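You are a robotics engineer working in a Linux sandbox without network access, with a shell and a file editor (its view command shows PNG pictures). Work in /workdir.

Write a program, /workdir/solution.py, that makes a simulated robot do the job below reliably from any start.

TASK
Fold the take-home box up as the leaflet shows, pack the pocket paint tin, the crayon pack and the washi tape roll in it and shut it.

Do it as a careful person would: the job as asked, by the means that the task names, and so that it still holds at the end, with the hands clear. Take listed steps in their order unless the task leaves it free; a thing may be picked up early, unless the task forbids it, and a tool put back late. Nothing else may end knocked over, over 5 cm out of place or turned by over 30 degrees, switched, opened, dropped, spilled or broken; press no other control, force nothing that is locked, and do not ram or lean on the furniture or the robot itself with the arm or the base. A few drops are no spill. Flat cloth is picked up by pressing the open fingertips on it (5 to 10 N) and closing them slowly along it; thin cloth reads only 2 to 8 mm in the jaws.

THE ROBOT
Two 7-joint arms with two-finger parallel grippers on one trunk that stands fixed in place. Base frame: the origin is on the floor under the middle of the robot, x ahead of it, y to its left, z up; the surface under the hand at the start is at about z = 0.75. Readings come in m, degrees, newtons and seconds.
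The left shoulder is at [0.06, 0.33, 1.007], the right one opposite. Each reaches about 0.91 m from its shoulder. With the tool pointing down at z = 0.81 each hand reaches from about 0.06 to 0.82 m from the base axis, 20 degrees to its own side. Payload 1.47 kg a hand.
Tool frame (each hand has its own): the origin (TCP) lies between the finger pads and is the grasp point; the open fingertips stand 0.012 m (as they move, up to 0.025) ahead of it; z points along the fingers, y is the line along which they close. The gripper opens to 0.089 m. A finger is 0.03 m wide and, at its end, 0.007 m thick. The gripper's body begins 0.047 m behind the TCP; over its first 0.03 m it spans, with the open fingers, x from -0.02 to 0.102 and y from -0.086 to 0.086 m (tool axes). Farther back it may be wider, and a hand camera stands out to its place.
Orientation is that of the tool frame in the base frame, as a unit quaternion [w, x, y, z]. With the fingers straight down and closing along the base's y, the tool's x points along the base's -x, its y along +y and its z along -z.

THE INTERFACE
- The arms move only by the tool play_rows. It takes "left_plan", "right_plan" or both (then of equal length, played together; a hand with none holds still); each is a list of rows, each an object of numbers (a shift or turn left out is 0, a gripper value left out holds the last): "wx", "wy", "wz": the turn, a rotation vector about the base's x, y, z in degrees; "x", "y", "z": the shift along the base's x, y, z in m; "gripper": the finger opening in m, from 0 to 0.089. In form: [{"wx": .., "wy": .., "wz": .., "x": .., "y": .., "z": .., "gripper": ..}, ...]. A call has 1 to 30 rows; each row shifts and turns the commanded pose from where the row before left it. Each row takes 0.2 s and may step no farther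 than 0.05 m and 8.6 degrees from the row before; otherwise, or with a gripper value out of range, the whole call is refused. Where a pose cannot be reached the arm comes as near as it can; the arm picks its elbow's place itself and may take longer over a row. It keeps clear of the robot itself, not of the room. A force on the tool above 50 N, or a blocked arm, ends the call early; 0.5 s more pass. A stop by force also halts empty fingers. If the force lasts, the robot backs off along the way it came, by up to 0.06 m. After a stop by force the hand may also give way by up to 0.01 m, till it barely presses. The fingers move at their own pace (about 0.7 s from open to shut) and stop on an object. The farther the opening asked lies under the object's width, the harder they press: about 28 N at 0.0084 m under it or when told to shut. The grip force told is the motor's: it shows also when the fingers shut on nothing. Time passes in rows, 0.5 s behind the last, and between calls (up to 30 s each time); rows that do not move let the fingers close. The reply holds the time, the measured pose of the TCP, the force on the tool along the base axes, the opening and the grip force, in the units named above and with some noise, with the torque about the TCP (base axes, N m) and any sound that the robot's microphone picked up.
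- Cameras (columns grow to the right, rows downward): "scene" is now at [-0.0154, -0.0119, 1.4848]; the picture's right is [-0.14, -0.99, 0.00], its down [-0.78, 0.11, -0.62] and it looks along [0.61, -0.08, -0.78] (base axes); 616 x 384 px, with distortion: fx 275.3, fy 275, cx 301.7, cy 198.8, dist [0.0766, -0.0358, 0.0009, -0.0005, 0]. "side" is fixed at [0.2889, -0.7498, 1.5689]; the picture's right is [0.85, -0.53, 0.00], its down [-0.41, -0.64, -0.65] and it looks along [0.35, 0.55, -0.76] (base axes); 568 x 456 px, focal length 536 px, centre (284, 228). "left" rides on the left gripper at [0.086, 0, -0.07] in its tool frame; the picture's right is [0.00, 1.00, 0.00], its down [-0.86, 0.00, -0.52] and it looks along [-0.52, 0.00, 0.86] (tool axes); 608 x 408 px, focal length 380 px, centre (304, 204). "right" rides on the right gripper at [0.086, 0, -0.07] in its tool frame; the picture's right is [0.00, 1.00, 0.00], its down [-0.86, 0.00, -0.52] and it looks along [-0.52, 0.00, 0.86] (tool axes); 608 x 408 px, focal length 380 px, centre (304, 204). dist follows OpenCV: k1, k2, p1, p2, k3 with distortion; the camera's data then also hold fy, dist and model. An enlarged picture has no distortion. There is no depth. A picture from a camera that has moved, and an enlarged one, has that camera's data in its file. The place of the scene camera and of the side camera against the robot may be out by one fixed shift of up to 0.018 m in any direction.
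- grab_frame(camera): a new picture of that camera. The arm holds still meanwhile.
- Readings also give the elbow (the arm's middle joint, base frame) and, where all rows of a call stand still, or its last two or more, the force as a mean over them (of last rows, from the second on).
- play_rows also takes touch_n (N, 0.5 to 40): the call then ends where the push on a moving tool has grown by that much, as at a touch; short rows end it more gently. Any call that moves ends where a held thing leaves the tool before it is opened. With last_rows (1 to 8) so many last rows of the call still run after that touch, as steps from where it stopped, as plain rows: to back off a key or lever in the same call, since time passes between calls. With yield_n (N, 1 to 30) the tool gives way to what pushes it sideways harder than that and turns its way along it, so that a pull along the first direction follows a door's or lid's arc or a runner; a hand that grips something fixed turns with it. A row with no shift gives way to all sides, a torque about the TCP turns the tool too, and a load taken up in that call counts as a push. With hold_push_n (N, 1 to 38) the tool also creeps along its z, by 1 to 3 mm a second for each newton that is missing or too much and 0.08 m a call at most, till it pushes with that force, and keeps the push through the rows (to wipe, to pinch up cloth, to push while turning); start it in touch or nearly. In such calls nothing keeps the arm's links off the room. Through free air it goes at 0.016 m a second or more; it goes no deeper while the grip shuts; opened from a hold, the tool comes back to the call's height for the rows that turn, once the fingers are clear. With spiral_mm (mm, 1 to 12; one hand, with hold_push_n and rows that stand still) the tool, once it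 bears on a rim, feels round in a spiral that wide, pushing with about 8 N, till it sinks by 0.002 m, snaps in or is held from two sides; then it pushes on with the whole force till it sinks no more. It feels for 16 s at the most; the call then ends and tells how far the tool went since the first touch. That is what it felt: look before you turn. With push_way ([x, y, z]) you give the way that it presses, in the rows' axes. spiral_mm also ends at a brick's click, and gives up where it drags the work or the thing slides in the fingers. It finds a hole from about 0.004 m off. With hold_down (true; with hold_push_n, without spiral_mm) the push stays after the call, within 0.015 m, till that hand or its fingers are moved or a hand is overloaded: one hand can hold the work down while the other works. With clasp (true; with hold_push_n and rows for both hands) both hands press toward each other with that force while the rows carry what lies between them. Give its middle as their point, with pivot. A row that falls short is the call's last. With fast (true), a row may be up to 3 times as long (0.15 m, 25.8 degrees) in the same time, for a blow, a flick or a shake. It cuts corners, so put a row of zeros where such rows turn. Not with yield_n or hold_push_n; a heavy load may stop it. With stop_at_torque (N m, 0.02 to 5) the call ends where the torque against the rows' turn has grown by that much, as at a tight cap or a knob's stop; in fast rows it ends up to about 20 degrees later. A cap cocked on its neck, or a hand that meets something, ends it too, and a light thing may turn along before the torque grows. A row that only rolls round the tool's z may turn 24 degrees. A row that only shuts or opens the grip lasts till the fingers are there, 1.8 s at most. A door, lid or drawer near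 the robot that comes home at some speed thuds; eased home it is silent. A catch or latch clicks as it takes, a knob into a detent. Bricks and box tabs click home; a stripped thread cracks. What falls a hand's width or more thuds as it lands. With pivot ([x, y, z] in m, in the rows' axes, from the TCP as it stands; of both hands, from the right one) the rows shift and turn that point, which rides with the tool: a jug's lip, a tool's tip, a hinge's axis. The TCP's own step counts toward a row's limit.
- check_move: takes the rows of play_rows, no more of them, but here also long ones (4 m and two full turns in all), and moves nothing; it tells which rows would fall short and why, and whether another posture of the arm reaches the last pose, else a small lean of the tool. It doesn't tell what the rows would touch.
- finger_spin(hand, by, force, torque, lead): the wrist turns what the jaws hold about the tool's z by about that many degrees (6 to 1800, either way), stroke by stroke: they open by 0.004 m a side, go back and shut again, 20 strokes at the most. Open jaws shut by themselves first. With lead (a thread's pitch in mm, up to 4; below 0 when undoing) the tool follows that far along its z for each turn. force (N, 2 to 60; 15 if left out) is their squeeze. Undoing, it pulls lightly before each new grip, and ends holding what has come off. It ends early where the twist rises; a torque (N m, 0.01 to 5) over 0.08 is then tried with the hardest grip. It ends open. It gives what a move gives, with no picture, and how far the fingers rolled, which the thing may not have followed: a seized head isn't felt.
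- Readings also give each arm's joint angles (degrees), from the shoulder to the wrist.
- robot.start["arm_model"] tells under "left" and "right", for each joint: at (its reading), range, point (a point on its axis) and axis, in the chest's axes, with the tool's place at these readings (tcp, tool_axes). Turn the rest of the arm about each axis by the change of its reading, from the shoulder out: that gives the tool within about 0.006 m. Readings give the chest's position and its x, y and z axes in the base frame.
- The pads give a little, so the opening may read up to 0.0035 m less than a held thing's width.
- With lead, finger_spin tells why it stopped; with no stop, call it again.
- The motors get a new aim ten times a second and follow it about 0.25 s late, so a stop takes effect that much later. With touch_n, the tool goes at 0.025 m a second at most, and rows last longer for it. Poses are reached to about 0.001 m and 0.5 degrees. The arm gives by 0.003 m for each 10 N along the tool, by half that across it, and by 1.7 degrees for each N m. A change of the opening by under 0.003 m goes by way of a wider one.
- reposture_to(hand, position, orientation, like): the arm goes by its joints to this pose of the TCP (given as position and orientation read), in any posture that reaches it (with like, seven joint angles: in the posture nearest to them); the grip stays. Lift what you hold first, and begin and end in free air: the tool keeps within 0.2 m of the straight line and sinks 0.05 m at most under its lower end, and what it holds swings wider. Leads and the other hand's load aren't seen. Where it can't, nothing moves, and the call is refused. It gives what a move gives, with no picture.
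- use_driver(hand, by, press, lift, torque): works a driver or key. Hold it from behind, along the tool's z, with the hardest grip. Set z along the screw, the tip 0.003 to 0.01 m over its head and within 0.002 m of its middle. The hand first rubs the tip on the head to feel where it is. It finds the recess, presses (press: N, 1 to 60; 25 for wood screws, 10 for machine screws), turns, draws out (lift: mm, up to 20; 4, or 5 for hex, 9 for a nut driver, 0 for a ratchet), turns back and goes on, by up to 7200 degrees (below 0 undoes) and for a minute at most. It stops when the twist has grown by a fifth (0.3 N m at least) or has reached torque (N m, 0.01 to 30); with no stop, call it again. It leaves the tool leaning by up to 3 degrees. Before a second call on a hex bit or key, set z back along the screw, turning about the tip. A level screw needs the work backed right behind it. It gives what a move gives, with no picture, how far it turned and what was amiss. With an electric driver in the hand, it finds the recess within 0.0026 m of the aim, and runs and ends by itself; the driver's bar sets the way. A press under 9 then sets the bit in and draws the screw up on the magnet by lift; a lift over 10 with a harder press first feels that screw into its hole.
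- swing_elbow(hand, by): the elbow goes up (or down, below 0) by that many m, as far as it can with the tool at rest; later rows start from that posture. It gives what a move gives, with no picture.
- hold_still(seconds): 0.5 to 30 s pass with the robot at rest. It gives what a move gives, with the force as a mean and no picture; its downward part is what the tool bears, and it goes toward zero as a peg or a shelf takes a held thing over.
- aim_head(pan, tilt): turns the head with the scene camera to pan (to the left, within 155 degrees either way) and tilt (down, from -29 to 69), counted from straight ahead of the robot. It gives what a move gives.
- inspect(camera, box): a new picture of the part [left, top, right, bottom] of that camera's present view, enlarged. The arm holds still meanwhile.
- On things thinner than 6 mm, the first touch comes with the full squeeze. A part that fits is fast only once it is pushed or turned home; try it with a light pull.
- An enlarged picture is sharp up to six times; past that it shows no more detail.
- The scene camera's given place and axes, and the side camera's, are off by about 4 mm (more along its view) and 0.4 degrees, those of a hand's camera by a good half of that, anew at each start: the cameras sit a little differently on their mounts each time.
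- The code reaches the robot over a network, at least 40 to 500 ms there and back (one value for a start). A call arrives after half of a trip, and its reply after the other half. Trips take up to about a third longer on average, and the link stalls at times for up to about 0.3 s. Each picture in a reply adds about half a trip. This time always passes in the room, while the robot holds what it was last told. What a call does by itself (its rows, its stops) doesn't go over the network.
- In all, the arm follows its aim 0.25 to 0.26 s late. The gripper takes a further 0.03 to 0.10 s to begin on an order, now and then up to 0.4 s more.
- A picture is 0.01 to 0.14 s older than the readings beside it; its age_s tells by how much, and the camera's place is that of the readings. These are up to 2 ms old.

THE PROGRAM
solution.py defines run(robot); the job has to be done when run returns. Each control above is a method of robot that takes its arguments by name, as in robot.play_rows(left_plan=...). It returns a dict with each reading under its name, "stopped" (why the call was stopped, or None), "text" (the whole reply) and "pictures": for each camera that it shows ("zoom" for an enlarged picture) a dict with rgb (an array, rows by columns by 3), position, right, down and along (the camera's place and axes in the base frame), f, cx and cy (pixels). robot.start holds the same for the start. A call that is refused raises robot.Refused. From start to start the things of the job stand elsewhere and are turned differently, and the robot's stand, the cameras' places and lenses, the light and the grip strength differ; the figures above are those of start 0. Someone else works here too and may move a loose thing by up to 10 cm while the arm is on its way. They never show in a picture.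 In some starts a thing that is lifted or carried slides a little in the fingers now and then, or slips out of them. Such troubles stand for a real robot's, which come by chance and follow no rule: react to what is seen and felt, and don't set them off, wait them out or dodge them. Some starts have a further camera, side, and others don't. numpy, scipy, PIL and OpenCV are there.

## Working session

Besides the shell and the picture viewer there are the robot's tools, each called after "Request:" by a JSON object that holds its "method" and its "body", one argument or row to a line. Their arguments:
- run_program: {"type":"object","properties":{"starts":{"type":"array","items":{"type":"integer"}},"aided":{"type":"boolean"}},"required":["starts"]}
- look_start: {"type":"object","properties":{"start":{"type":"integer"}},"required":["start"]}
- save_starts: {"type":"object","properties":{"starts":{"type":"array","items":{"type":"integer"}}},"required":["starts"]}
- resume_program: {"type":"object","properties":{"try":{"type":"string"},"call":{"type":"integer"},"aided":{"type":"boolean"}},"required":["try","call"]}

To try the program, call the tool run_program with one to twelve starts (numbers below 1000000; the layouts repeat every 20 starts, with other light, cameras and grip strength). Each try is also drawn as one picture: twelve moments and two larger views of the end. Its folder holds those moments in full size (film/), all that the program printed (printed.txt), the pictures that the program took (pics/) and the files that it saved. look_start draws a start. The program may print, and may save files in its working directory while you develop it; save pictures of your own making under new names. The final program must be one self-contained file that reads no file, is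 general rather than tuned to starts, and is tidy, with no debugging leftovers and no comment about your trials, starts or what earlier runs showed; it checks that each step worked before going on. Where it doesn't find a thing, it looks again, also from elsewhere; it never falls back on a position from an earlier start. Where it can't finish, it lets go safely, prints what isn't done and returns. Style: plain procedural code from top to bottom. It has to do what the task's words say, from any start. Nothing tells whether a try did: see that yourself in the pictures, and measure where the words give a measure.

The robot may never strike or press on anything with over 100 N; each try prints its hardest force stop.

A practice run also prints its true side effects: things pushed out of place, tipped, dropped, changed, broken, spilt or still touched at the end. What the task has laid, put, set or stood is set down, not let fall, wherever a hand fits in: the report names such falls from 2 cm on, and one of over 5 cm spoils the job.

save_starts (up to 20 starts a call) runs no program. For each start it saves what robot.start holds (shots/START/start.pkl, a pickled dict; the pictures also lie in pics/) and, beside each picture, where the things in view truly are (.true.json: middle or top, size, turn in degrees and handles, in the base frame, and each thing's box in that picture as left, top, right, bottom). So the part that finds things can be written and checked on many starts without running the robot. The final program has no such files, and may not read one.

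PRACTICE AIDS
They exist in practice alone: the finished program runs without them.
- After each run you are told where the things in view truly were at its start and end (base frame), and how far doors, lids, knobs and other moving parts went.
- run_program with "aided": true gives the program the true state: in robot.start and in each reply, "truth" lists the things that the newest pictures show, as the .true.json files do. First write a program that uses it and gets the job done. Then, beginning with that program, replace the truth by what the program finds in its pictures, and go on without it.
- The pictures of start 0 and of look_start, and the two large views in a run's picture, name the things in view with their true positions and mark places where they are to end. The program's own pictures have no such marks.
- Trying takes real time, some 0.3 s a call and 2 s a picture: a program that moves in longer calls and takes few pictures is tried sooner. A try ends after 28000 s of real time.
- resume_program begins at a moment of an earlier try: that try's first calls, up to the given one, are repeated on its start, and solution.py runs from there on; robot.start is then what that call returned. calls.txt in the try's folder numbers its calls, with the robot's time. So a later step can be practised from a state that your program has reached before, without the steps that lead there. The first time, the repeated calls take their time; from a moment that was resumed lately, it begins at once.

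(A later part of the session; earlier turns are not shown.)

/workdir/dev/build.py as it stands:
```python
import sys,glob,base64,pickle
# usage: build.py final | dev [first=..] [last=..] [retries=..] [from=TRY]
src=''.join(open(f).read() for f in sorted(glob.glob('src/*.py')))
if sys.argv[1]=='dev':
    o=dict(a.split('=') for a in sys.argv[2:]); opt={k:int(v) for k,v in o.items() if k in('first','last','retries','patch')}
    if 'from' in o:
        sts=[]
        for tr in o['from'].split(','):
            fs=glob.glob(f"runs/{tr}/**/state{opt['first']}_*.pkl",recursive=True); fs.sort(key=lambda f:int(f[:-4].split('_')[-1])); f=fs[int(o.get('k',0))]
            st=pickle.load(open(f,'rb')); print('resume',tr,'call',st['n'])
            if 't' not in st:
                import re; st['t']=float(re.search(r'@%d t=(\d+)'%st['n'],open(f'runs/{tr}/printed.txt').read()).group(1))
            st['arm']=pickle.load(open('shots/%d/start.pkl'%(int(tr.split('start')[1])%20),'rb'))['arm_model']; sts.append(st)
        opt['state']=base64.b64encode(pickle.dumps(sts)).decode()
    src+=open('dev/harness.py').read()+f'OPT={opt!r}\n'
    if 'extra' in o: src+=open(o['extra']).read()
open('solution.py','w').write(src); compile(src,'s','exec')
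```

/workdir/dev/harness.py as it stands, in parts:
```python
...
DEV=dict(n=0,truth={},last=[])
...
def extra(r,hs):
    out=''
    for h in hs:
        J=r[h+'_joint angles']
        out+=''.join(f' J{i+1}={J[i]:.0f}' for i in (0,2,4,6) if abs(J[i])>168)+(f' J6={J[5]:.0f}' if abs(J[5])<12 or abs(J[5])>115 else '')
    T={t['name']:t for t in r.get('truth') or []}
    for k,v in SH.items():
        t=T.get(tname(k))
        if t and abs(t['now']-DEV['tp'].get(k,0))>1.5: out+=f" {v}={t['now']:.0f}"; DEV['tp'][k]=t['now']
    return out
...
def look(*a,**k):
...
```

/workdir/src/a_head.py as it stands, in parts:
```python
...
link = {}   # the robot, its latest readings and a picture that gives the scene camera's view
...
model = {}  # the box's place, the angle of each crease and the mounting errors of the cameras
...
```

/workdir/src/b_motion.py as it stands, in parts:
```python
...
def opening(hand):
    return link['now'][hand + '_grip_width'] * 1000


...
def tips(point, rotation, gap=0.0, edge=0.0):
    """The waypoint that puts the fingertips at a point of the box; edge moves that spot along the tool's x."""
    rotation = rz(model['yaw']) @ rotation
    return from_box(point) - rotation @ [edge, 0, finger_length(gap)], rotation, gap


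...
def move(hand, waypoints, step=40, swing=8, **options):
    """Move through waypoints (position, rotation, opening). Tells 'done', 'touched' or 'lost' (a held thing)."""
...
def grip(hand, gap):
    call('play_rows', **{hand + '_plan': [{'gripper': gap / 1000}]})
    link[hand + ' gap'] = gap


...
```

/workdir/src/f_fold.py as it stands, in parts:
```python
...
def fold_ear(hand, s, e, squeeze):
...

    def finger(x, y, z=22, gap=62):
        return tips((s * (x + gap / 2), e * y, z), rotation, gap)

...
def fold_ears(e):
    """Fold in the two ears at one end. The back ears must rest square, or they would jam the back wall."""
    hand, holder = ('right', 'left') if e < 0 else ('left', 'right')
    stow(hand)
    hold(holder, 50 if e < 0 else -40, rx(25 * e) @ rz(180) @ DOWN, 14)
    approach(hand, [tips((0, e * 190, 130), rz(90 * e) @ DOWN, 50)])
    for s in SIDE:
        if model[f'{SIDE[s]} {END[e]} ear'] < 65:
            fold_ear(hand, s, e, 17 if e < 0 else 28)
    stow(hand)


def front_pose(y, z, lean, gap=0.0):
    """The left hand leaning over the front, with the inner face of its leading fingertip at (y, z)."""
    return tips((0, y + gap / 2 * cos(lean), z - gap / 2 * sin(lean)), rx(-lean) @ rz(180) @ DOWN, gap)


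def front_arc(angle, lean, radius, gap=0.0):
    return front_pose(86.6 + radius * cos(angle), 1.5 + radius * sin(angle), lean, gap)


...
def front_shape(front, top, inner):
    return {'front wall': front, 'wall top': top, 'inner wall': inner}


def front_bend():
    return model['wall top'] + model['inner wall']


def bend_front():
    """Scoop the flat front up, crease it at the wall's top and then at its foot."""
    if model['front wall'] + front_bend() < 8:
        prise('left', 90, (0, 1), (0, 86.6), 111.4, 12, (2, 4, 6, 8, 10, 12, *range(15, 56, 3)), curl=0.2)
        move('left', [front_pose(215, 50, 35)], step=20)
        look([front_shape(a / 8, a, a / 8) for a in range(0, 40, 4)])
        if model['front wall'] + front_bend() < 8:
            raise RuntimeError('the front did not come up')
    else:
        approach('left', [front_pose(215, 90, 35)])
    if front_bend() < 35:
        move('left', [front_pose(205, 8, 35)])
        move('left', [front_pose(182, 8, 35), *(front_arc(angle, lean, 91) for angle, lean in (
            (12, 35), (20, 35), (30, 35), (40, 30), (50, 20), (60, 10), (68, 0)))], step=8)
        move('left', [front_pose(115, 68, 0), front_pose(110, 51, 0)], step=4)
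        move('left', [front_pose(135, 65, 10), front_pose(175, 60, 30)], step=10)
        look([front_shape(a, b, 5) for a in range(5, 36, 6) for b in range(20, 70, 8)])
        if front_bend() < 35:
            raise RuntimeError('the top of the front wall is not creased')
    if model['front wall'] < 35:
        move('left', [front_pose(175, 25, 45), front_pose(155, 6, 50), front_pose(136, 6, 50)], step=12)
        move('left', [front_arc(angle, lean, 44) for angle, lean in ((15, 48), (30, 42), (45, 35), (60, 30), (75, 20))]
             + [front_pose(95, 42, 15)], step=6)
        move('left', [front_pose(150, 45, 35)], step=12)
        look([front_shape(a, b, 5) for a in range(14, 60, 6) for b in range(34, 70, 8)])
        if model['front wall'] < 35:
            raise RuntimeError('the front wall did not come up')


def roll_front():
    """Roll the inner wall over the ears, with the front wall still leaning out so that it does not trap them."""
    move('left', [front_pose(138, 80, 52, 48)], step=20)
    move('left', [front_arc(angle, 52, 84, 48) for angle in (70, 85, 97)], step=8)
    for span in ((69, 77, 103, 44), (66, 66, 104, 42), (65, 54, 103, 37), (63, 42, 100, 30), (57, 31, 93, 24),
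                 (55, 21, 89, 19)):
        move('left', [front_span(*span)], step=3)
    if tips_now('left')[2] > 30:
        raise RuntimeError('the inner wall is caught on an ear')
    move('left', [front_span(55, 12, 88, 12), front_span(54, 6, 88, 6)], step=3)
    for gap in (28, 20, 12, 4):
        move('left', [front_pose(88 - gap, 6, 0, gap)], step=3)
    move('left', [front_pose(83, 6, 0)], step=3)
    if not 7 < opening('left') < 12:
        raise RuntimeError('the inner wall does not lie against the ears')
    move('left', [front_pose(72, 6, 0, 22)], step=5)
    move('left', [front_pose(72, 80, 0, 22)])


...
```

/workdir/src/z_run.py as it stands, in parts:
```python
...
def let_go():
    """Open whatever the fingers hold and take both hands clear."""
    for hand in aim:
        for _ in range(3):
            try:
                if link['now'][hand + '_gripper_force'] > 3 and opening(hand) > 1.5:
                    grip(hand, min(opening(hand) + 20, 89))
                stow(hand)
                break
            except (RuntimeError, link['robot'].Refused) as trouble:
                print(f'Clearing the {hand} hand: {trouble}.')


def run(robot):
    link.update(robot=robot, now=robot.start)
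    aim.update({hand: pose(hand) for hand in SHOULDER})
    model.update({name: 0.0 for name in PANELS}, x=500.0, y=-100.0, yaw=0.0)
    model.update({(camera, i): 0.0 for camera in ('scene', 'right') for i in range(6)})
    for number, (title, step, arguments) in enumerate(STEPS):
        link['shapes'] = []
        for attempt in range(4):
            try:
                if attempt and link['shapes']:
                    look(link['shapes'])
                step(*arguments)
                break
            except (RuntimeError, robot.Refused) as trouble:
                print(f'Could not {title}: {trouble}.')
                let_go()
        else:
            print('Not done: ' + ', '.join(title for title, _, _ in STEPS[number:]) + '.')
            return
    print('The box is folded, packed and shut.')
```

```bash
cd /workdir; python - <<'E'
h=open('dev/harness.py').read()
h=h.replace("""    T={t['name']:t for t in r.get('truth') or []}
""","""    for h in aim:
        J=np.array(r[h+'_joint angles'])
        if h not in hs and h in DEV and np.abs(J-DEV[h]).max()>1.5: out+=f' idle {h} {DEV[h].round()}->{J.round()}'
        DEV[h]=J
    T={t['name']:t for t in r.get('truth') or []}
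""")
open('dev/harness.py','w').write(h)
E
python dev/build.py dev first=5 last=5 retries=0 from=062_start2,062_start16; sed -n '143,149p' runs/062_start2/calls.txt; grep "^147" runs/062_start2/stops.txt | cut -c1-500
```

```text
resume 062_start2 call 140
resume 062_start16 call 102
143 221.6 s inspect
144 225.2 s play_rows
145 227.4 s play_rows
146 231.5 s play_rows
147 232.4 s play_rows
148 233.8 s play_rows
149 234.7 s play_rows
147 {'right_plan': [{'x': -0.0031533364164782825, 'y': 0.0002902537205440581, 'z': 0.0015320260329160648, 'wx': 0.0, 'wy': 0.0, 'wz': 0.0, 'gripper': 0.017}, {'x': -0.0031533364164783393, 'y': 0.0002902537205440723, 'z': 0.0015320260329161784, 'wx': 0.0, 'wy': 0.0, 'wz': 0.0}, {'x': -0.0031533364164782825, 'y': 0.0002902537205440581, 'z': 0.0015320260329160648, 'wx': 0.0, 'wy': 0.0, 'wz': 0.0}]}
```

Request:
{"method": "resume_program", "body": {
  "try": "062_start2",
  "call": 140,
  "aided": true
}}

```text
start 2: the program ran to its end; ended at 256 s after 21 calls; force stops 0; side effects: kit box is still touched; picture: runs/063_start2/film.png
truly, at the start (base frame, m): take-home box middle [0.533, -0.229, 0.751], turned -164.0 degrees; pocket paint tin middle [0.55, 0.133, 0.759], turned -97.0 degrees; take-home box inside top [0.533, -0.231, 0.753], turned -164.0 degrees; crayon pack middle [0.7, -0.055, 0.759], turned -79.0 degrees; washi tape roll middle [0.468, 0.024, 0.759], turned -5.0 degrees; take-home box inner wall middle [0.485, -0.063, 0.751], turned to -0.0 degrees (shut 90.0, open 0.0); take-home box right side middle [0.429, -0.259, 0.751], turned to -0.0 degrees (shut 90.0, open 0.0); take-home box right front ear middle [0.398, -0.151, 0.751], turned to -0.0 degrees (shut 90.0, open 0.0); take-home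 box wall top middle [0.493, -0.092, 0.751], turned to -0.0 degrees (shut 90.0, open 0.0); take-home box front wall middle [0.502, -0.121, 0.751], turned to -0.0 degrees (shut 90.0, open 0.0); take-home box right back ear middle [0.46, -0.367, 0.751], turned to 0.0 degrees (shut 90.0, open 0.0); take-home box left front ear middle [0.606, -0.091, 0.751], turned to -0.0 degrees (shut 90.0, open 0.0); take-home box back wall middle [0.564, -0.338, 0.751], turned to -0.0 degrees (shut 90.0, open 0.0); take-home box left side middle [0.637, -0.2, 0.751], turned to -0.0 degrees (shut 90.0, open 0.0); take-home box right lid wing middle [0.501, -0.472, 0.751], turned to 0.0 degrees (shut 90.0, open 0.0); take-home box left back ear middle [0.668, -0.308, 0.751], turned to 0.0 degrees (shut 90.0, open 0.0)
truly, at the end (base frame, m): take-home box middle [0.518, -0.057, 0.751], turned 174.0 degrees; pocket paint tin middle [0.577, 0.264, 0.759], turned -97.0 degrees; take-home box inside top [0.518, -0.059, 0.753], turned 174.0 degrees; crayon pack middle [0.697, 0.197, 0.759], turned -79.0 degrees; washi tape roll middle [0.455, 0.227, 0.759], turned -4.0 degrees; take-home box front wall middle [0.53, 0.056, 0.752], turned to 0.4 degrees (shut 90.0, open 0.0); take-home box wall top middle [0.533, 0.085, 0.752], turned to -0.1 degrees (shut 90.0, open 0.0); take-home box inner wall middle [0.537, 0.115, 0.752], turned to -0.1 degrees (shut 90.0, open 0.0); take-home box right front ear middle [0.43, 0.061, 0.776], turned to -31.7 degrees (shut 90.0, open 0.0); take-home box left front ear middle [0.631, 0.039, 0.775], turned to -34.4 degrees (shut 90.0, open 0.0); take-home box left side middle [0.603, -0.066, 0.778], turned to 82.2 degrees (shut 90.0, open 0.0); take-home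 box right side middle [0.433, -0.048, 0.778], turned to 82.2 degrees (shut 90.0, open 0.0); take-home box right back ear middle [0.452, -0.139, 0.782], turned to 79.3 degrees (shut 90.0, open 0.0); take-home box left back ear middle [0.565, -0.155, 0.782], turned to 72.5 degrees (shut 90.0, open 0.0); take-home box back wall middle [0.506, -0.17, 0.751], turned to 0.0 degrees (shut 90.0, open 0.0); take-home box lid middle [0.494, -0.277, 0.752], turned to -0.0 degrees (shut 90.0, open 0.0)
truly, parts that move: take-home box inner wall turns from 90 (shut) to 0 (open) degrees: -0 at the start, -0.1 to -0 on the way, -0.1 at the end; take-home box right side turns from 90 (shut) to 0 (open) degrees: -0 at the start, -0 to 159.4 on the way, 82.2 at the end; take-home box right front ear turns from 90 (shut) to 0 (open) degrees: -0 at the start, -72 to -0 on the way, -31.7 at the end; take-home box wall top turns from 90 (shut) to 0 (open) degrees: -0 at the start, -0.1 to -0 on the way, -0.1 at the end; take-home box front wall turns from 90 (shut) to 0 (open) degrees: -0 at the start, -0 to 0.6 on the way, 0.4 at the end; take-home box right back ear turns from 90 (shut) to 0 (open) degrees: 0 at the start, -72 to 164.9 on the way, 79.3 at the end; take-home box left front ear turns from 90 (shut) to 0 (open) degrees: -0 at the start, -73.9 to 0.3 on the way, -34.4 at the end; take-home box back wall turns from 90 (shut) to 0 (open) degrees: -0 at the start, -0.1 to 0.1 on the way, 0 at the end
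#5 fold the back ears @141 t=218
  L144 (521,-48,-5.3) e(-0.2,-0.3,-0.1) sF=85/84 sN=81/82 efF=-34/-34 efN=-34/-33 ebF=-35/-34 ebN=-33/-33
  L151 (515,-53,-6.1) e(0.1,-0.3,-0.1) ebN=79/79
  L157 (518,-58,-6.3) e(0.1,-0.4,-0.2) ebF=73/72
The box is folded, packed and shut.
```

```bash
cd /workdir; dev/tr 063_start2 140 160
```

```text
142 brace.press:241 L[-0.3 51.2 3.8] F[4 -3 13] g0.0/21 sF=84 sN=82 efF=-34 efN=-33 ebF=-34 ebN=-33
143 brace.press:241 L[-0.4 51.2 3.6] F[-1 -1 15] g0.0/22
145 fold_ears.approach:235 R[-0.2 -194.4 127.5] F[1 -0 0] g50.4/0 L[-0.3 51 3.7] F[0 -2 13] g0.0/22
146 fold_ears.fold_ear:909 R[-144.6 -105.1 22.5] F[0 0 1] g10.2/0 L[-0.3 51.1 3.6] F[0 -1 13] g0.0/21
147 fold_ears.fold_ear:910 R[-65.9 -52.6 23.2] F[2 1 1] g62.3/1 L[-0.3 51.1 3.7] F[1 0 14] g0.0/21 ebN=126
148 fold_ears.fold_ear:912 R[-75.5 -53.9 21.1] F[-1 -1 -0] g15.2/1 L[-1.1 50.5 3.9] F[1 -1 13] g0.0/21 sN=90 ebN=165
149 fold_ears.fold_ear:913 R[-62.3 -106.7 22.6] F[3 -1 1] g62.5/2 L[-2.5 49.9 3.7] F[-1 -3 14] g0.0/21 sN=84 ebN=80
150 fold_ears.fold_ear:914 R[-1.2 -188.3 128.6] F[1 -1 0] g49.6/0 L[-2.4 50.1 3.7] F[-2 -2 15] g0.0/21 sN=81
152 fold_ears.fold_ear:909 R[146.8 -104 21.2] F[1 -0 0] g9.7/0 L[2.4 56.1 3.7] F[-2 -2 15] g0.0/21
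153 fold_ears.fold_ear:910 R[62.8 -52.6 21.7] F[-2 -0 0] g62.5/1 L[2.5 56.1 3.7] F[-2 -2 15] g0.0/21 ebF=121
154 fold_ears.fold_ear:912 R[73.3 -54.1 22.1] F[2 -1 0] g17.2/1 L[3.6 56 3.6] F[-0 -2 14] g0.0/21 sF=93 efN=-32 ebF=164
155 fold_ears.fold_ear:913 R[60.2 -104.8 21.4] F[-2 -1 1] g62.0/2 L[4.1 55.8 3.7] F[1 -2 15] g0.0/21 sF=85 ebF=73
156 fold_ears.fold_ear:914 R[-0.2 -190.3 128.4] F[1 -0 -1] g49.8/0 L[4.1 55.9 3.7] F[1 -2 14] g0.0/22 sF=82
159 fold_ears.stow:221 R[-139.6 -459.3 269 ] F[-0 0 0] g49.8/0 L[0.5 60.3 3.7] F[1 -1 16] g0.0/22
```

```bash
cd /workdir; f() { dev/tr $1 $2 $3 | sed 's/ R\[[^]]*\] F\[[^]]*\] g[0-9./]*//; s/fold_front\.//; s/row . (left hand): //' | cut -c1-170; }; echo 16; dev/tr 062_start16 204 248 | grep "click\|B=\|press\|C=" | cut -c1-200; echo 12; f 062_start12 194 220; echo 7; f 062_start7 187 203
```

```text
16
206 fold_front:1015 L[1 83.3 57.3] F[-0 0 0] g0.0/18 R[-1.1 -41 3.3] F[-2 0 24] g0.0/19  row 1 (left hand): the force on the tool changed heard: click, click B=80 C=99
207 fold_front.press:241 L[1.4 81.7 56.1] F[-9 6 23] g0.0/19 R[-1 -41 3.2] F[-1 -1 24] g0.0/19 B=84 C=96
208 fold_front.press:241 L[1.5 81.5 55.6] F[-11 8 30] g0.0/18 R[-0.9 -41.1 3.2] F[0 -1 25] g0.0/18 B=89 C=90 sF=89 sN=89
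223 hold.press:241 L[2.6 -20.6 7.6] F[-8 6 30] g62.0/12
224 brace.press:241 L[1.5 -20.6 7.8] F[-4 1 29] g61.0/10
225 brace.press:241 L[1.1 -20.6 7.6] F[-3 2 31] g61.3/10
226 brace.press:241 L[0.9 -20.6 7.6] F[-1 -1 31] g61.6/11
241 raise_back:1076 R[1.2 -285 155.5] F[1 4 -3] g2.9/22 L[-1.2 -20 6.9] F[-3 2 31] g61.6/12 B=73 C=106 ebN=85 bk=29
12
194 roll_front:985 L[0.9 151.2 60.4] F[1 -0 -0] g48.0/0
195 roll_front:986 L[-0.9 90.8 66.7] F[-0 -0 0] g48.0/0 A=69 B=58 efF=83 efN=83
196 roll_front:989 L[-0.4 86.8 60.8] F[-0 0 1] g48.0/0 B=69 C=8
197 roll_front:989 L[-0.2 83.7 58 ] F[-0 -0 6] g45.9/3 A=73 B=73 C=12 sF=78 sN=78 efF=91 efN=91
198 roll_front:989 L[0.2 79.9 52.2] F[-1 -2 8] g43.2/4 A=75 B=81 C=15 sF=84 sN=84 efF=100 efN=100
199 roll_front:989 L[0.3 81 48.5] F[-0 -1 2] g39.7/2  the held thing left the tool; A=74 B=92 C=13 sF=90 sN=90 efF=94 efN=93
200 roll_front:989 L[0.3 78.5 45.7] F[-5 2 17] g41.3/5 A=76 B=85 C=25 efF=95
201 roll_front:989 L[0.8 73.8 38.9] F[-8 6 22] g40.6/10 A=82 B=54 C=72 sF=92 sN=92 efN=97
202 roll_front:989 L[-2.1 73.2 16 ] F[-0 -1 -0] g34.4/1  the held thing left the tool; A=88 B=72 C=78 sF=88 sN=88 efF=89 efN=89
203 roll_front:989 L[0.8 72.8 20.7] F[-1 -1 0] g34.4/1 C=75
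204 roll_front:992 L[-0.1 71.5 6.2] F[-1 1 0] g35.1/2 C=78
205 roll_front:994 L[0.3 73.7 5.7] F[-1 2 1] g28.8/3 C=86
206 roll_front:994 L[0.5 78.3 6.4] F[0 2 -1] g19.9/2 B=74 C=94
207 roll_front:994 L[0.5 80.5 6.8] F[-2 2 -1] g15.5/8 B=72 C=100
208 roll_front:994 L[0.8 83.4 7.4] F[0 -2 1] g9.4/12 A=90 B=70 C=110
209 roll_front:995 L[0.7 83.5 7.4] F[-0 1 0] g9.4/12
210 roll_front:998 L[0.6 83.3 7.5] F[-0 0 -0] g21.8/0
211 roll_front:999 L[-2.3 81.6 79.6] F[-0 -0 0] g21.8/0
212 fold_front:1014 L[0.1 81.5 62.7] F[-0 1 0] g0.2/23
213 fold_front:1015 L[-1 82.1 58.2] F[-1 0 0] g0.2/23  the force on the tool changed 
214 press:241 L[-0.2 80.3 57.4] F[-9 7 22] g0.2/22
215 press:241 L[-0.1 80.2 57.4] F[-12 9 29] g0.2/21
218 stow:221 L[-182.3 552.7 264.8] F[0 -0 -1] g0.2/23
220 stow:227 L[-184.6 551.5 265.6] F[-0 -1 0] g0.2/23
7
187 roll_front:985 L[-0.4 154.2 62.7] F[1 -0 0] g48.1/0
188 roll_front:986 L[0.6 92.9 68.1] F[0 0 -0] g48.1/1 A=68 B=60 efF=83 efN=82
189 roll_front:989 L[-0.1 87.7 61.7] F[1 -0 2] g48.1/1 A=70 B=70 C=5 efN=84
190 roll_front:989 L[-0.9 84.3 58.8] F[-2 -1 5] g46.5/2 A=74 B=75 C=8 sN=76 efF=94 efN=95
191 roll_front:989 L[0.3 81.2 53.7] F[-2 -2 11] g43.3/4 A=77 B=81 C=11 sF=82 sN=82 efF=103 efN=104
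192 roll_front:989 L[0.1 80.3 46.8] F[-5 2 15] g40.1/5 B=91 C=16 sF=91 sN=91
193 roll_front:989 L[0.7 75.2 45.3] F[-12 10 26] g46.3/19 A=79 B=86 C=23 efF=106 efN=108
194 roll_front:989 L[2.9 72.7 29.3] F[1 3 8] g52.7/8 A=84 B=88 C=15 efN=110
195 roll_front:992 L[2.8 73.9 15 ] F[-0 4 9] g46.9/7 A=90 B=85 efF=102 efN=113
196 roll_front:994 L[2.6 74.7 13.7] F[2 1 7] g46.4/5 efN=109
197 roll_front:994 L[2.3 78.9 13.2] F[3 1 4] g45.3/6 A=85 sF=89 sN=89 efF=95 efN=100
198 roll_front:994 L[1.8 81.3 12.9] F[2 -1 5] g45.3/5 A=83 B=86 efF=91 efN=96
199 roll_front:994 L[1.6 84.1 13.7] F[4 -4 4] g44.4/4 A=80 B=88 C=17 efF=89 efN=93
200 roll_front:995 L[1.3 83.5 13.3] F[0 2 6] g44.4/4
201 let_go.grip:188 L[1.4 83.5 20 ] F[0 2 4] g69.3/0 A=91 B=84 C=13 efF=94 efN=94
```

```bash
cd /workdir; python - <<'E'
s=open('src/f_fold.py').read()
i=s.index("    def finger(x, y, z=22, gap=62):"); j=s.index("    look(link['shapes'])\n    if model[name] < 65:")
s=s[:i]+'''    def finger(x, y, gap, z=22):
        return tips((s * (x + gap / 2), e * y, z), rotation, gap)

    link['shapes'] = [{name: angle} for angle in range(-40, 116, 5)]
    move(hand, [finger(80, 150, 10, 110), finger(140, 105, 10, 110), finger(140, 105, 10)])
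    move(hand, [finger(112, 115, 20), finger(90, 122, 35), finger(60, 122, 50), finger(36, 110, 62), finger(34, 75, 64),
                finger(43, 53, 80 - squeeze)], step=12)
    move(hand, [finger(83 - squeeze / 2 - gap / 2, 53, gap) for gap in (48, 36, 26, squeeze, squeeze)])
    move(hand, [finger(14, 53, 82)], step=8)
    move(hand, [finger(14, 53, 82, 110), tips((0, e * 190, 130), rotation, 50)])
'''+s[j:]
s=s.replace("17 if e < 0 else 28","17 if e < 0 else 22")
i=s.index("    if front_bend() < 35:\n        move('left', [front_pose(205, 8, 35)])"); j=s.index("def roll_front")
s=s[:i]+'''    if front_bend() < 52:
        move('left', [front_pose(212, 5, 20)])
        move('left', [front_pose(*spot) for spot in ((199, 5, 20), (197, 13, 20), (193, 22, 20), (187, 30, 20),
                                                     (179, 36, 20), (168, 40, 20))], step=4)
        move('left', [front_pose(150, 41, 10), front_pose(132, 39, 0), front_pose(120, 32, 0)], step=5)
        move('left', [front_pose(135, 42, 5), front_pose(160, 42, 25), front_pose(185, 42, 40)], step=12)
        look([front_shape(a, b, 5) for a in range(0, 31, 6) for b in range(10, 80, 8)])
        if front_bend() < 52:
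            raise RuntimeError('the top of the front wall is not creased')
    if model['front wall'] < 28:
        move('left', [front_pose(180, 30, 45), front_pose(160, 7, 50)], step=12)
        move('left', [front_arc(*spot) for spot in ((5, 50, 61), (20, 50, 59), (40, 48, 57), (60, 42, 55), (78, 35, 54))],
             step=6)
        move('left', [front_arc(55, 42, 60), front_pose(155, 50, 45)], step=12)
        look([front_shape(a, b, 5) for a in range(8, 56, 6) for b in range(46, 80, 8)])
        if model['front wall'] < 28:
            raise RuntimeError('the front wall did not come up')


'''+s[j:]
s=s.replace('''    move('left', [front_pose(138, 80, 52, 48)], step=20)
    move('left', [front_arc(angle, 52, 84, 48) for angle in (70, 85, 97)], step=8)
    for span in ((69, 77, 103, 44), (66, 66, 104, 42), (65, 54, 103, 37), (63, 42, 100, 30), (57, 31, 93, 24),
                 (55, 21, 89, 19)):''','''    move('left', [front_pose(140, 66, 50, 46)], step=20)
    move('left', [front_arc(angle, 50, 73, 46) for angle in (65, 82, 99)], step=8)
    for span in ((68, 65, 106, 40), (67, 52, 106, 36), (67, 45, 105, 32), (68, 54, 106, 36), (66, 42, 103, 31),
                 (62, 36, 98, 27), (57, 30, 93, 24), (55, 21, 89, 19)):''')
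open('src/f_fold.py','w').write(s)
s=open('src/z_run.py').read()
s=s.replace("""                if link['now'][hand + '_gripper_force'] > 3 and opening(hand) > 1.5:
                    grip(hand, min(opening(hand) + 20, 89))""","""                if opening(hand) > 1.5:
                    grip(hand, min(opening(hand) + 30, 89))""")
open('src/z_run.py','w').write(s)
E
python dev/build.py dev first=5 last=7 retries=0 from=062_start2,062_start16
```

```text
resume 062_start2 call 140
resume 062_start16 call 102
```

Request:
{"method": "resume_program", "body": {
  "try": "062_start2",
  "call": 140,
  "aided": true
}}

```text
start 2: the program ran to its end; ended at 362 s after 81 calls; force stops 0; side effects: none; picture: runs/064_start2/film.png
truly, at the start (base frame, m): take-home box middle [0.533, -0.229, 0.751], turned -164.0 degrees; pocket paint tin middle [0.55, 0.133, 0.759], turned -97.0 degrees; take-home box inside top [0.533, -0.231, 0.753], turned -164.0 degrees; crayon pack middle [0.7, -0.055, 0.759], turned -79.0 degrees; washi tape roll middle [0.468, 0.024, 0.759], turned -5.0 degrees; take-home box inner wall middle [0.485, -0.063, 0.751], turned to -0.0 degrees (shut 90.0, open 0.0); take-home box right side middle [0.429, -0.259, 0.751], turned to -0.0 degrees (shut 90.0, open 0.0); take-home box right front ear middle [0.398, -0.151, 0.751], turned to -0.0 degrees (shut 90.0, open 0.0); take-home box wall top middle [0.493, -0.092, 0.751], turned to -0.0 degrees (shut 90.0, open 0.0); take-home box front wall middle [0.502, -0.121, 0.751], turned to -0.0 degrees (shut 90.0, open 0.0); take-home box right back ear middle [0.46, -0.367, 0.751], turned to 0.0 degrees (shut 90.0, open 0.0); take-home box left front ear middle [0.606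, -0.091, 0.751], turned to -0.0 degrees (shut 90.0, open 0.0); take-home box back wall middle [0.564, -0.338, 0.751], turned to -0.0 degrees (shut 90.0, open 0.0); take-home box left side middle [0.637, -0.2, 0.751], turned to -0.0 degrees (shut 90.0, open 0.0); take-home box right lid wing middle [0.501, -0.472, 0.751], turned to 0.0 degrees (shut 90.0, open 0.0); take-home box left back ear middle [0.668, -0.308, 0.751], turned to 0.0 degrees (shut 90.0, open 0.0)
truly, at the end (base frame, m): take-home box middle [0.521, -0.046, 0.751], turned 175.0 degrees; pocket paint tin middle [0.577, 0.264, 0.759], turned -97.0 degrees; take-home box inside top [0.521, -0.048, 0.753], turned 175.0 degrees; crayon pack middle [0.697, 0.197, 0.759], turned -79.0 degrees; washi tape roll middle [0.455, 0.227, 0.759], turned -4.0 degrees; take-home box lid flap middle [0.492, -0.37, 0.752], turned to 0.0 degrees (shut 90.0, open 0.0); take-home box right lid wing middle [0.404, -0.262, 0.752], turned to 0.1 degrees (shut 90.0, open 0.0); take-home box lid middle [0.501, -0.267, 0.752], turned to -0.0 degrees (shut 90.0, open 0.0)
truly, parts that move: take-home box inner wall turns from 90 (shut) to 0 (open) degrees: -0 at the start, -0.6 to 14.8 on the way, 4.1 at the end; take-home box right side turns from 90 (shut) to 0 (open) degrees: -0 at the start, -0 to 90.7 on the way, 83 at the end; take-home box right front ear turns from 90 (shut) to 0 (open) degrees: -0 at the start, -33.3 to 159 on the way, 86.1 at the end; take-home box wall top turns from 90 (shut) to 0 (open) degrees: -0 at the start, -0.1 to 119.1 on the way, 58.4 at the end; take-home box front wall turns from 90 (shut) to 0 (open) degrees: -0 at the start, -0.2 to 1.7 on the way, 0 at the end; take-home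 box right back ear turns from 90 (shut) to 0 (open) degrees: 0 at the start, -33.3 to 163.1 on the way, 85.5 at the end; take-home box left front ear turns from 90 (shut) to 0 (open) degrees: -0 at the start, -34.6 to 160.7 on the way, 83.5 at the end; take-home box back wall turns from 90 (shut) to 0 (open) degrees: -0 at the start, -0 to 0.2 on the way, 0 at the end
#5 fold the back ears @141 t=218
  L144 (521,-48,-5.3) e(-0.2,-0.3,-0.1) sF=85/84 sN=81/82 efF=-34/-34 efN=-34/-33 ebF=-35/-34 ebN=-32/-33
  L151 (521,-48,-5.3) e(-0.0,-0.4,-0.2) ebN=86/86
  L157 (521,-48,-5.3) e(-0.1,-0.4,-0.1) ebF=87/86
#6 fold the front ears @161 t=256
  L167 (520,-47,-5.2) e(0.2,-0.1,-0.3)
  L173 (521,-47,-5.2) e(-0.2,-0.4,-0.0)
  L180 (521,-47,-5.2) e(-0.3,-0.3,-0.1) efN=87/86
  L186 (521,-47,-5.2) e(-0.1,-0.4,-0.1) efF=83/84
#7 fold and lock the front wall @190 t=306
  L193 (521,-47,-5.2) e(-0.5,-0.7,-0.2)
  L201 (521,-47,-5.1) e(-0.6,-0.4,-0.1) B=7/10
  L206 (521,-47,-5.1) e(-0.5,-0.7,-0.1) A=2/1 B=54/59 C=9/4
  L210 (520,-47,-5.0) e(-0.6,-0.7,0.0) B=51/58
Could not fold and lock the front wall: the front wall did not come up.
  L221 (519,-47,-4.8) e(-1.6,-0.8,0.4) A=5 B=44 C=15 sN=83
#7 fold and lock the front wall @221 t=362
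dev stop
```

```bash
cd /workdir; dev/tr 064_start2 145 260 | grep -v "brace\|hold\." | sed -E 's/ ([LR]\[[^]]*\] F\[[^]]*\] g[0-9./]*) [LR]\[[^]]*\] F\[[^]]*\] g[0-9./]*/ \1/; s/fold_front\.//; s/fold_ears\.//; s/row . \(left hand\): //' | cut -c1-150
```

```text
145 approach:235 R[0.4 -193.3 127 ] F[0 1 -0] g50.2/0
146 fold_ear:909 R[-145 -104.5 22.6] F[-0 1 1] g10.5/0
147 fold_ear:910 R[-73.5 -52.9 21.6] F[1 -1 0] g62.7/0 ebN=138
148 fold_ear:912 R[-74.9 -53.4 21.6] F[-1 1 1] g16.3/1 sN=90 ebN=163
149 fold_ear:913 R[-55.2 -53.6 22.2] F[-0 -0 -1] g81.8/0 sN=83 ebN=86
150 fold_ear:914 R[0.8 -188.6 130.6] F[0 -0 -1] g49.5/0
152 fold_ear:909 R[144.8 -104.9 21.2] F[-0 0 -0] g9.9/0
153 fold_ear:910 R[73.2 -54.5 19.8] F[-1 0 -0] g63.4/1 ebF=137
154 fold_ear:912 R[75.7 -55 21.1] F[1 0 -0] g14.2/1 sF=91 ebF=165
155 fold_ear:913 R[55.9 -55.1 21.2] F[1 -1 0] g82.3/0 sF=84 ebF=87
156 fold_ear:914 R[-0.9 -191.6 130.5] F[0 0 -1] g50.4/0
159 stow:221 R[-147.6 -465.4 267 ] F[-0 1 0] g50.4/0
161 stow:227 R[-147.7 -468.3 265.7] F[1 0 0] g0.4/21
164 stow:221 L[-234.5 461.9 262.5] F[0 -1 -0] g0.0/21
166 stow:227 L[-234 457.7 265.6] F[1 -0 -0] g0.0/21
169 hold:266 R[3.4 -40.5 4.8] F[0 0 1] g0.4/21  row 1 (right hand): the force on the tool changed
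174 approach:235 L[-0 188.5 130 ] F[0 -0 0] g50.5/0
175 fold_ear:909 L[-144 103.2 21.2] F[-0 0 -0] g10.6/0
176 fold_ear:910 L[-70.7 53.2 23.1] F[1 -0 1] g57.9/1 efN=136
177 fold_ear:912 L[-71.9 52.9 22.3] F[-1 1 -1] g20.6/1 sN=91 efN=159
178 fold_ear:913 L[-55.5 53.1 23.5] F[0 0 0] g82.0/0 sN=83 efN=86
179 fold_ear:914 L[-1 188.2 130 ] F[-0 0 -0] g49.6/0
181 fold_ear:909 L[144.4 105.5 21.6] F[-1 -0 -1] g9.7/0
182 fold_ear:910 L[70.1 52.1 22.5] F[-1 0 0] g57.7/0 efF=136
183 fold_ear:912 L[72.3 53 22.5] F[4 0 -0] g19.7/2 sF=92 efF=161
184 fold_ear:913 L[54.8 52.1 23.1] F[-1 1 0] g81.9/0 sF=85 efF=84
185 fold_ear:914 L[-1.6 190.8 128.5] F[-0 -0 -1] g49.7/0
188 stow:221 L[-232.7 454.8 268.2] F[-0 0 -0] g49.7/0
190 stow:227 L[-233.1 457.2 265.8] F[0 1 1] g0.0/20
195 bend_front.prise:829 L[1.2 213 0.9] F[-0 4 5] g0.0/20
196 bend_front.prise:835 L[1.1 212.9 1 ] F[1 9 0] g0.0/20
197 bend_front.prise:835 L[1.1 212.8 1 ] F[-2 13 4] g0.0/20
198 bend_front.prise:840 L[-0.6 155.4 79.7] F[0 1 0] g0.0/20 B=10
199 bend_front.prise:841 L[0.9 225 71.8] F[0 0 0] g0.0/20
200 bend_front:958 L[-0.5 216 49.4] F[0 0 -0] g0.0/20
202 bend_front:965 L[1.4 211.3 4.6] F[1 0 0] g0.0/20
203 bend_front:966 L[-0 173.7 43.2] F[-2 7 6] g0.0/20 B=47 C=15
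204 bend_front:968 L[1.7 115.4 37.5] F[0 -3 8] g0.0/20 B=119
205 bend_front:969 L[1.6 184.8 44.3] F[-0 -0 0] g0.0/20 B=59 C=4
207 bend_front:974 L[1.3 162.2 7.6] F[-1 -1 0] g0.0/19
208 bend_front:975 L[0.2 99 54.7] F[1 1 3] g0.0/20 A=2 B=109 C=9
209 bend_front:977 L[0.1 158.5 52.9] F[-5 5 9] g0.0/20 A=-0 B=58 C=4
213 let_go.stow:221 L[-230.7 461.2 268.2] F[-0 0 0] g0.0/20
215 let_go.stow:227 L[-230.8 458.6 264.9] F[-1 -1 0] g0.0/20
218 let_go.stow:221 R[-148.5 -467.3 263 ] F[0 -1 0] g0.4/21
220 let_go.stow:227 R[-149.5 -467.8 265.5] F[-0 0 -0] g0.4/21
```

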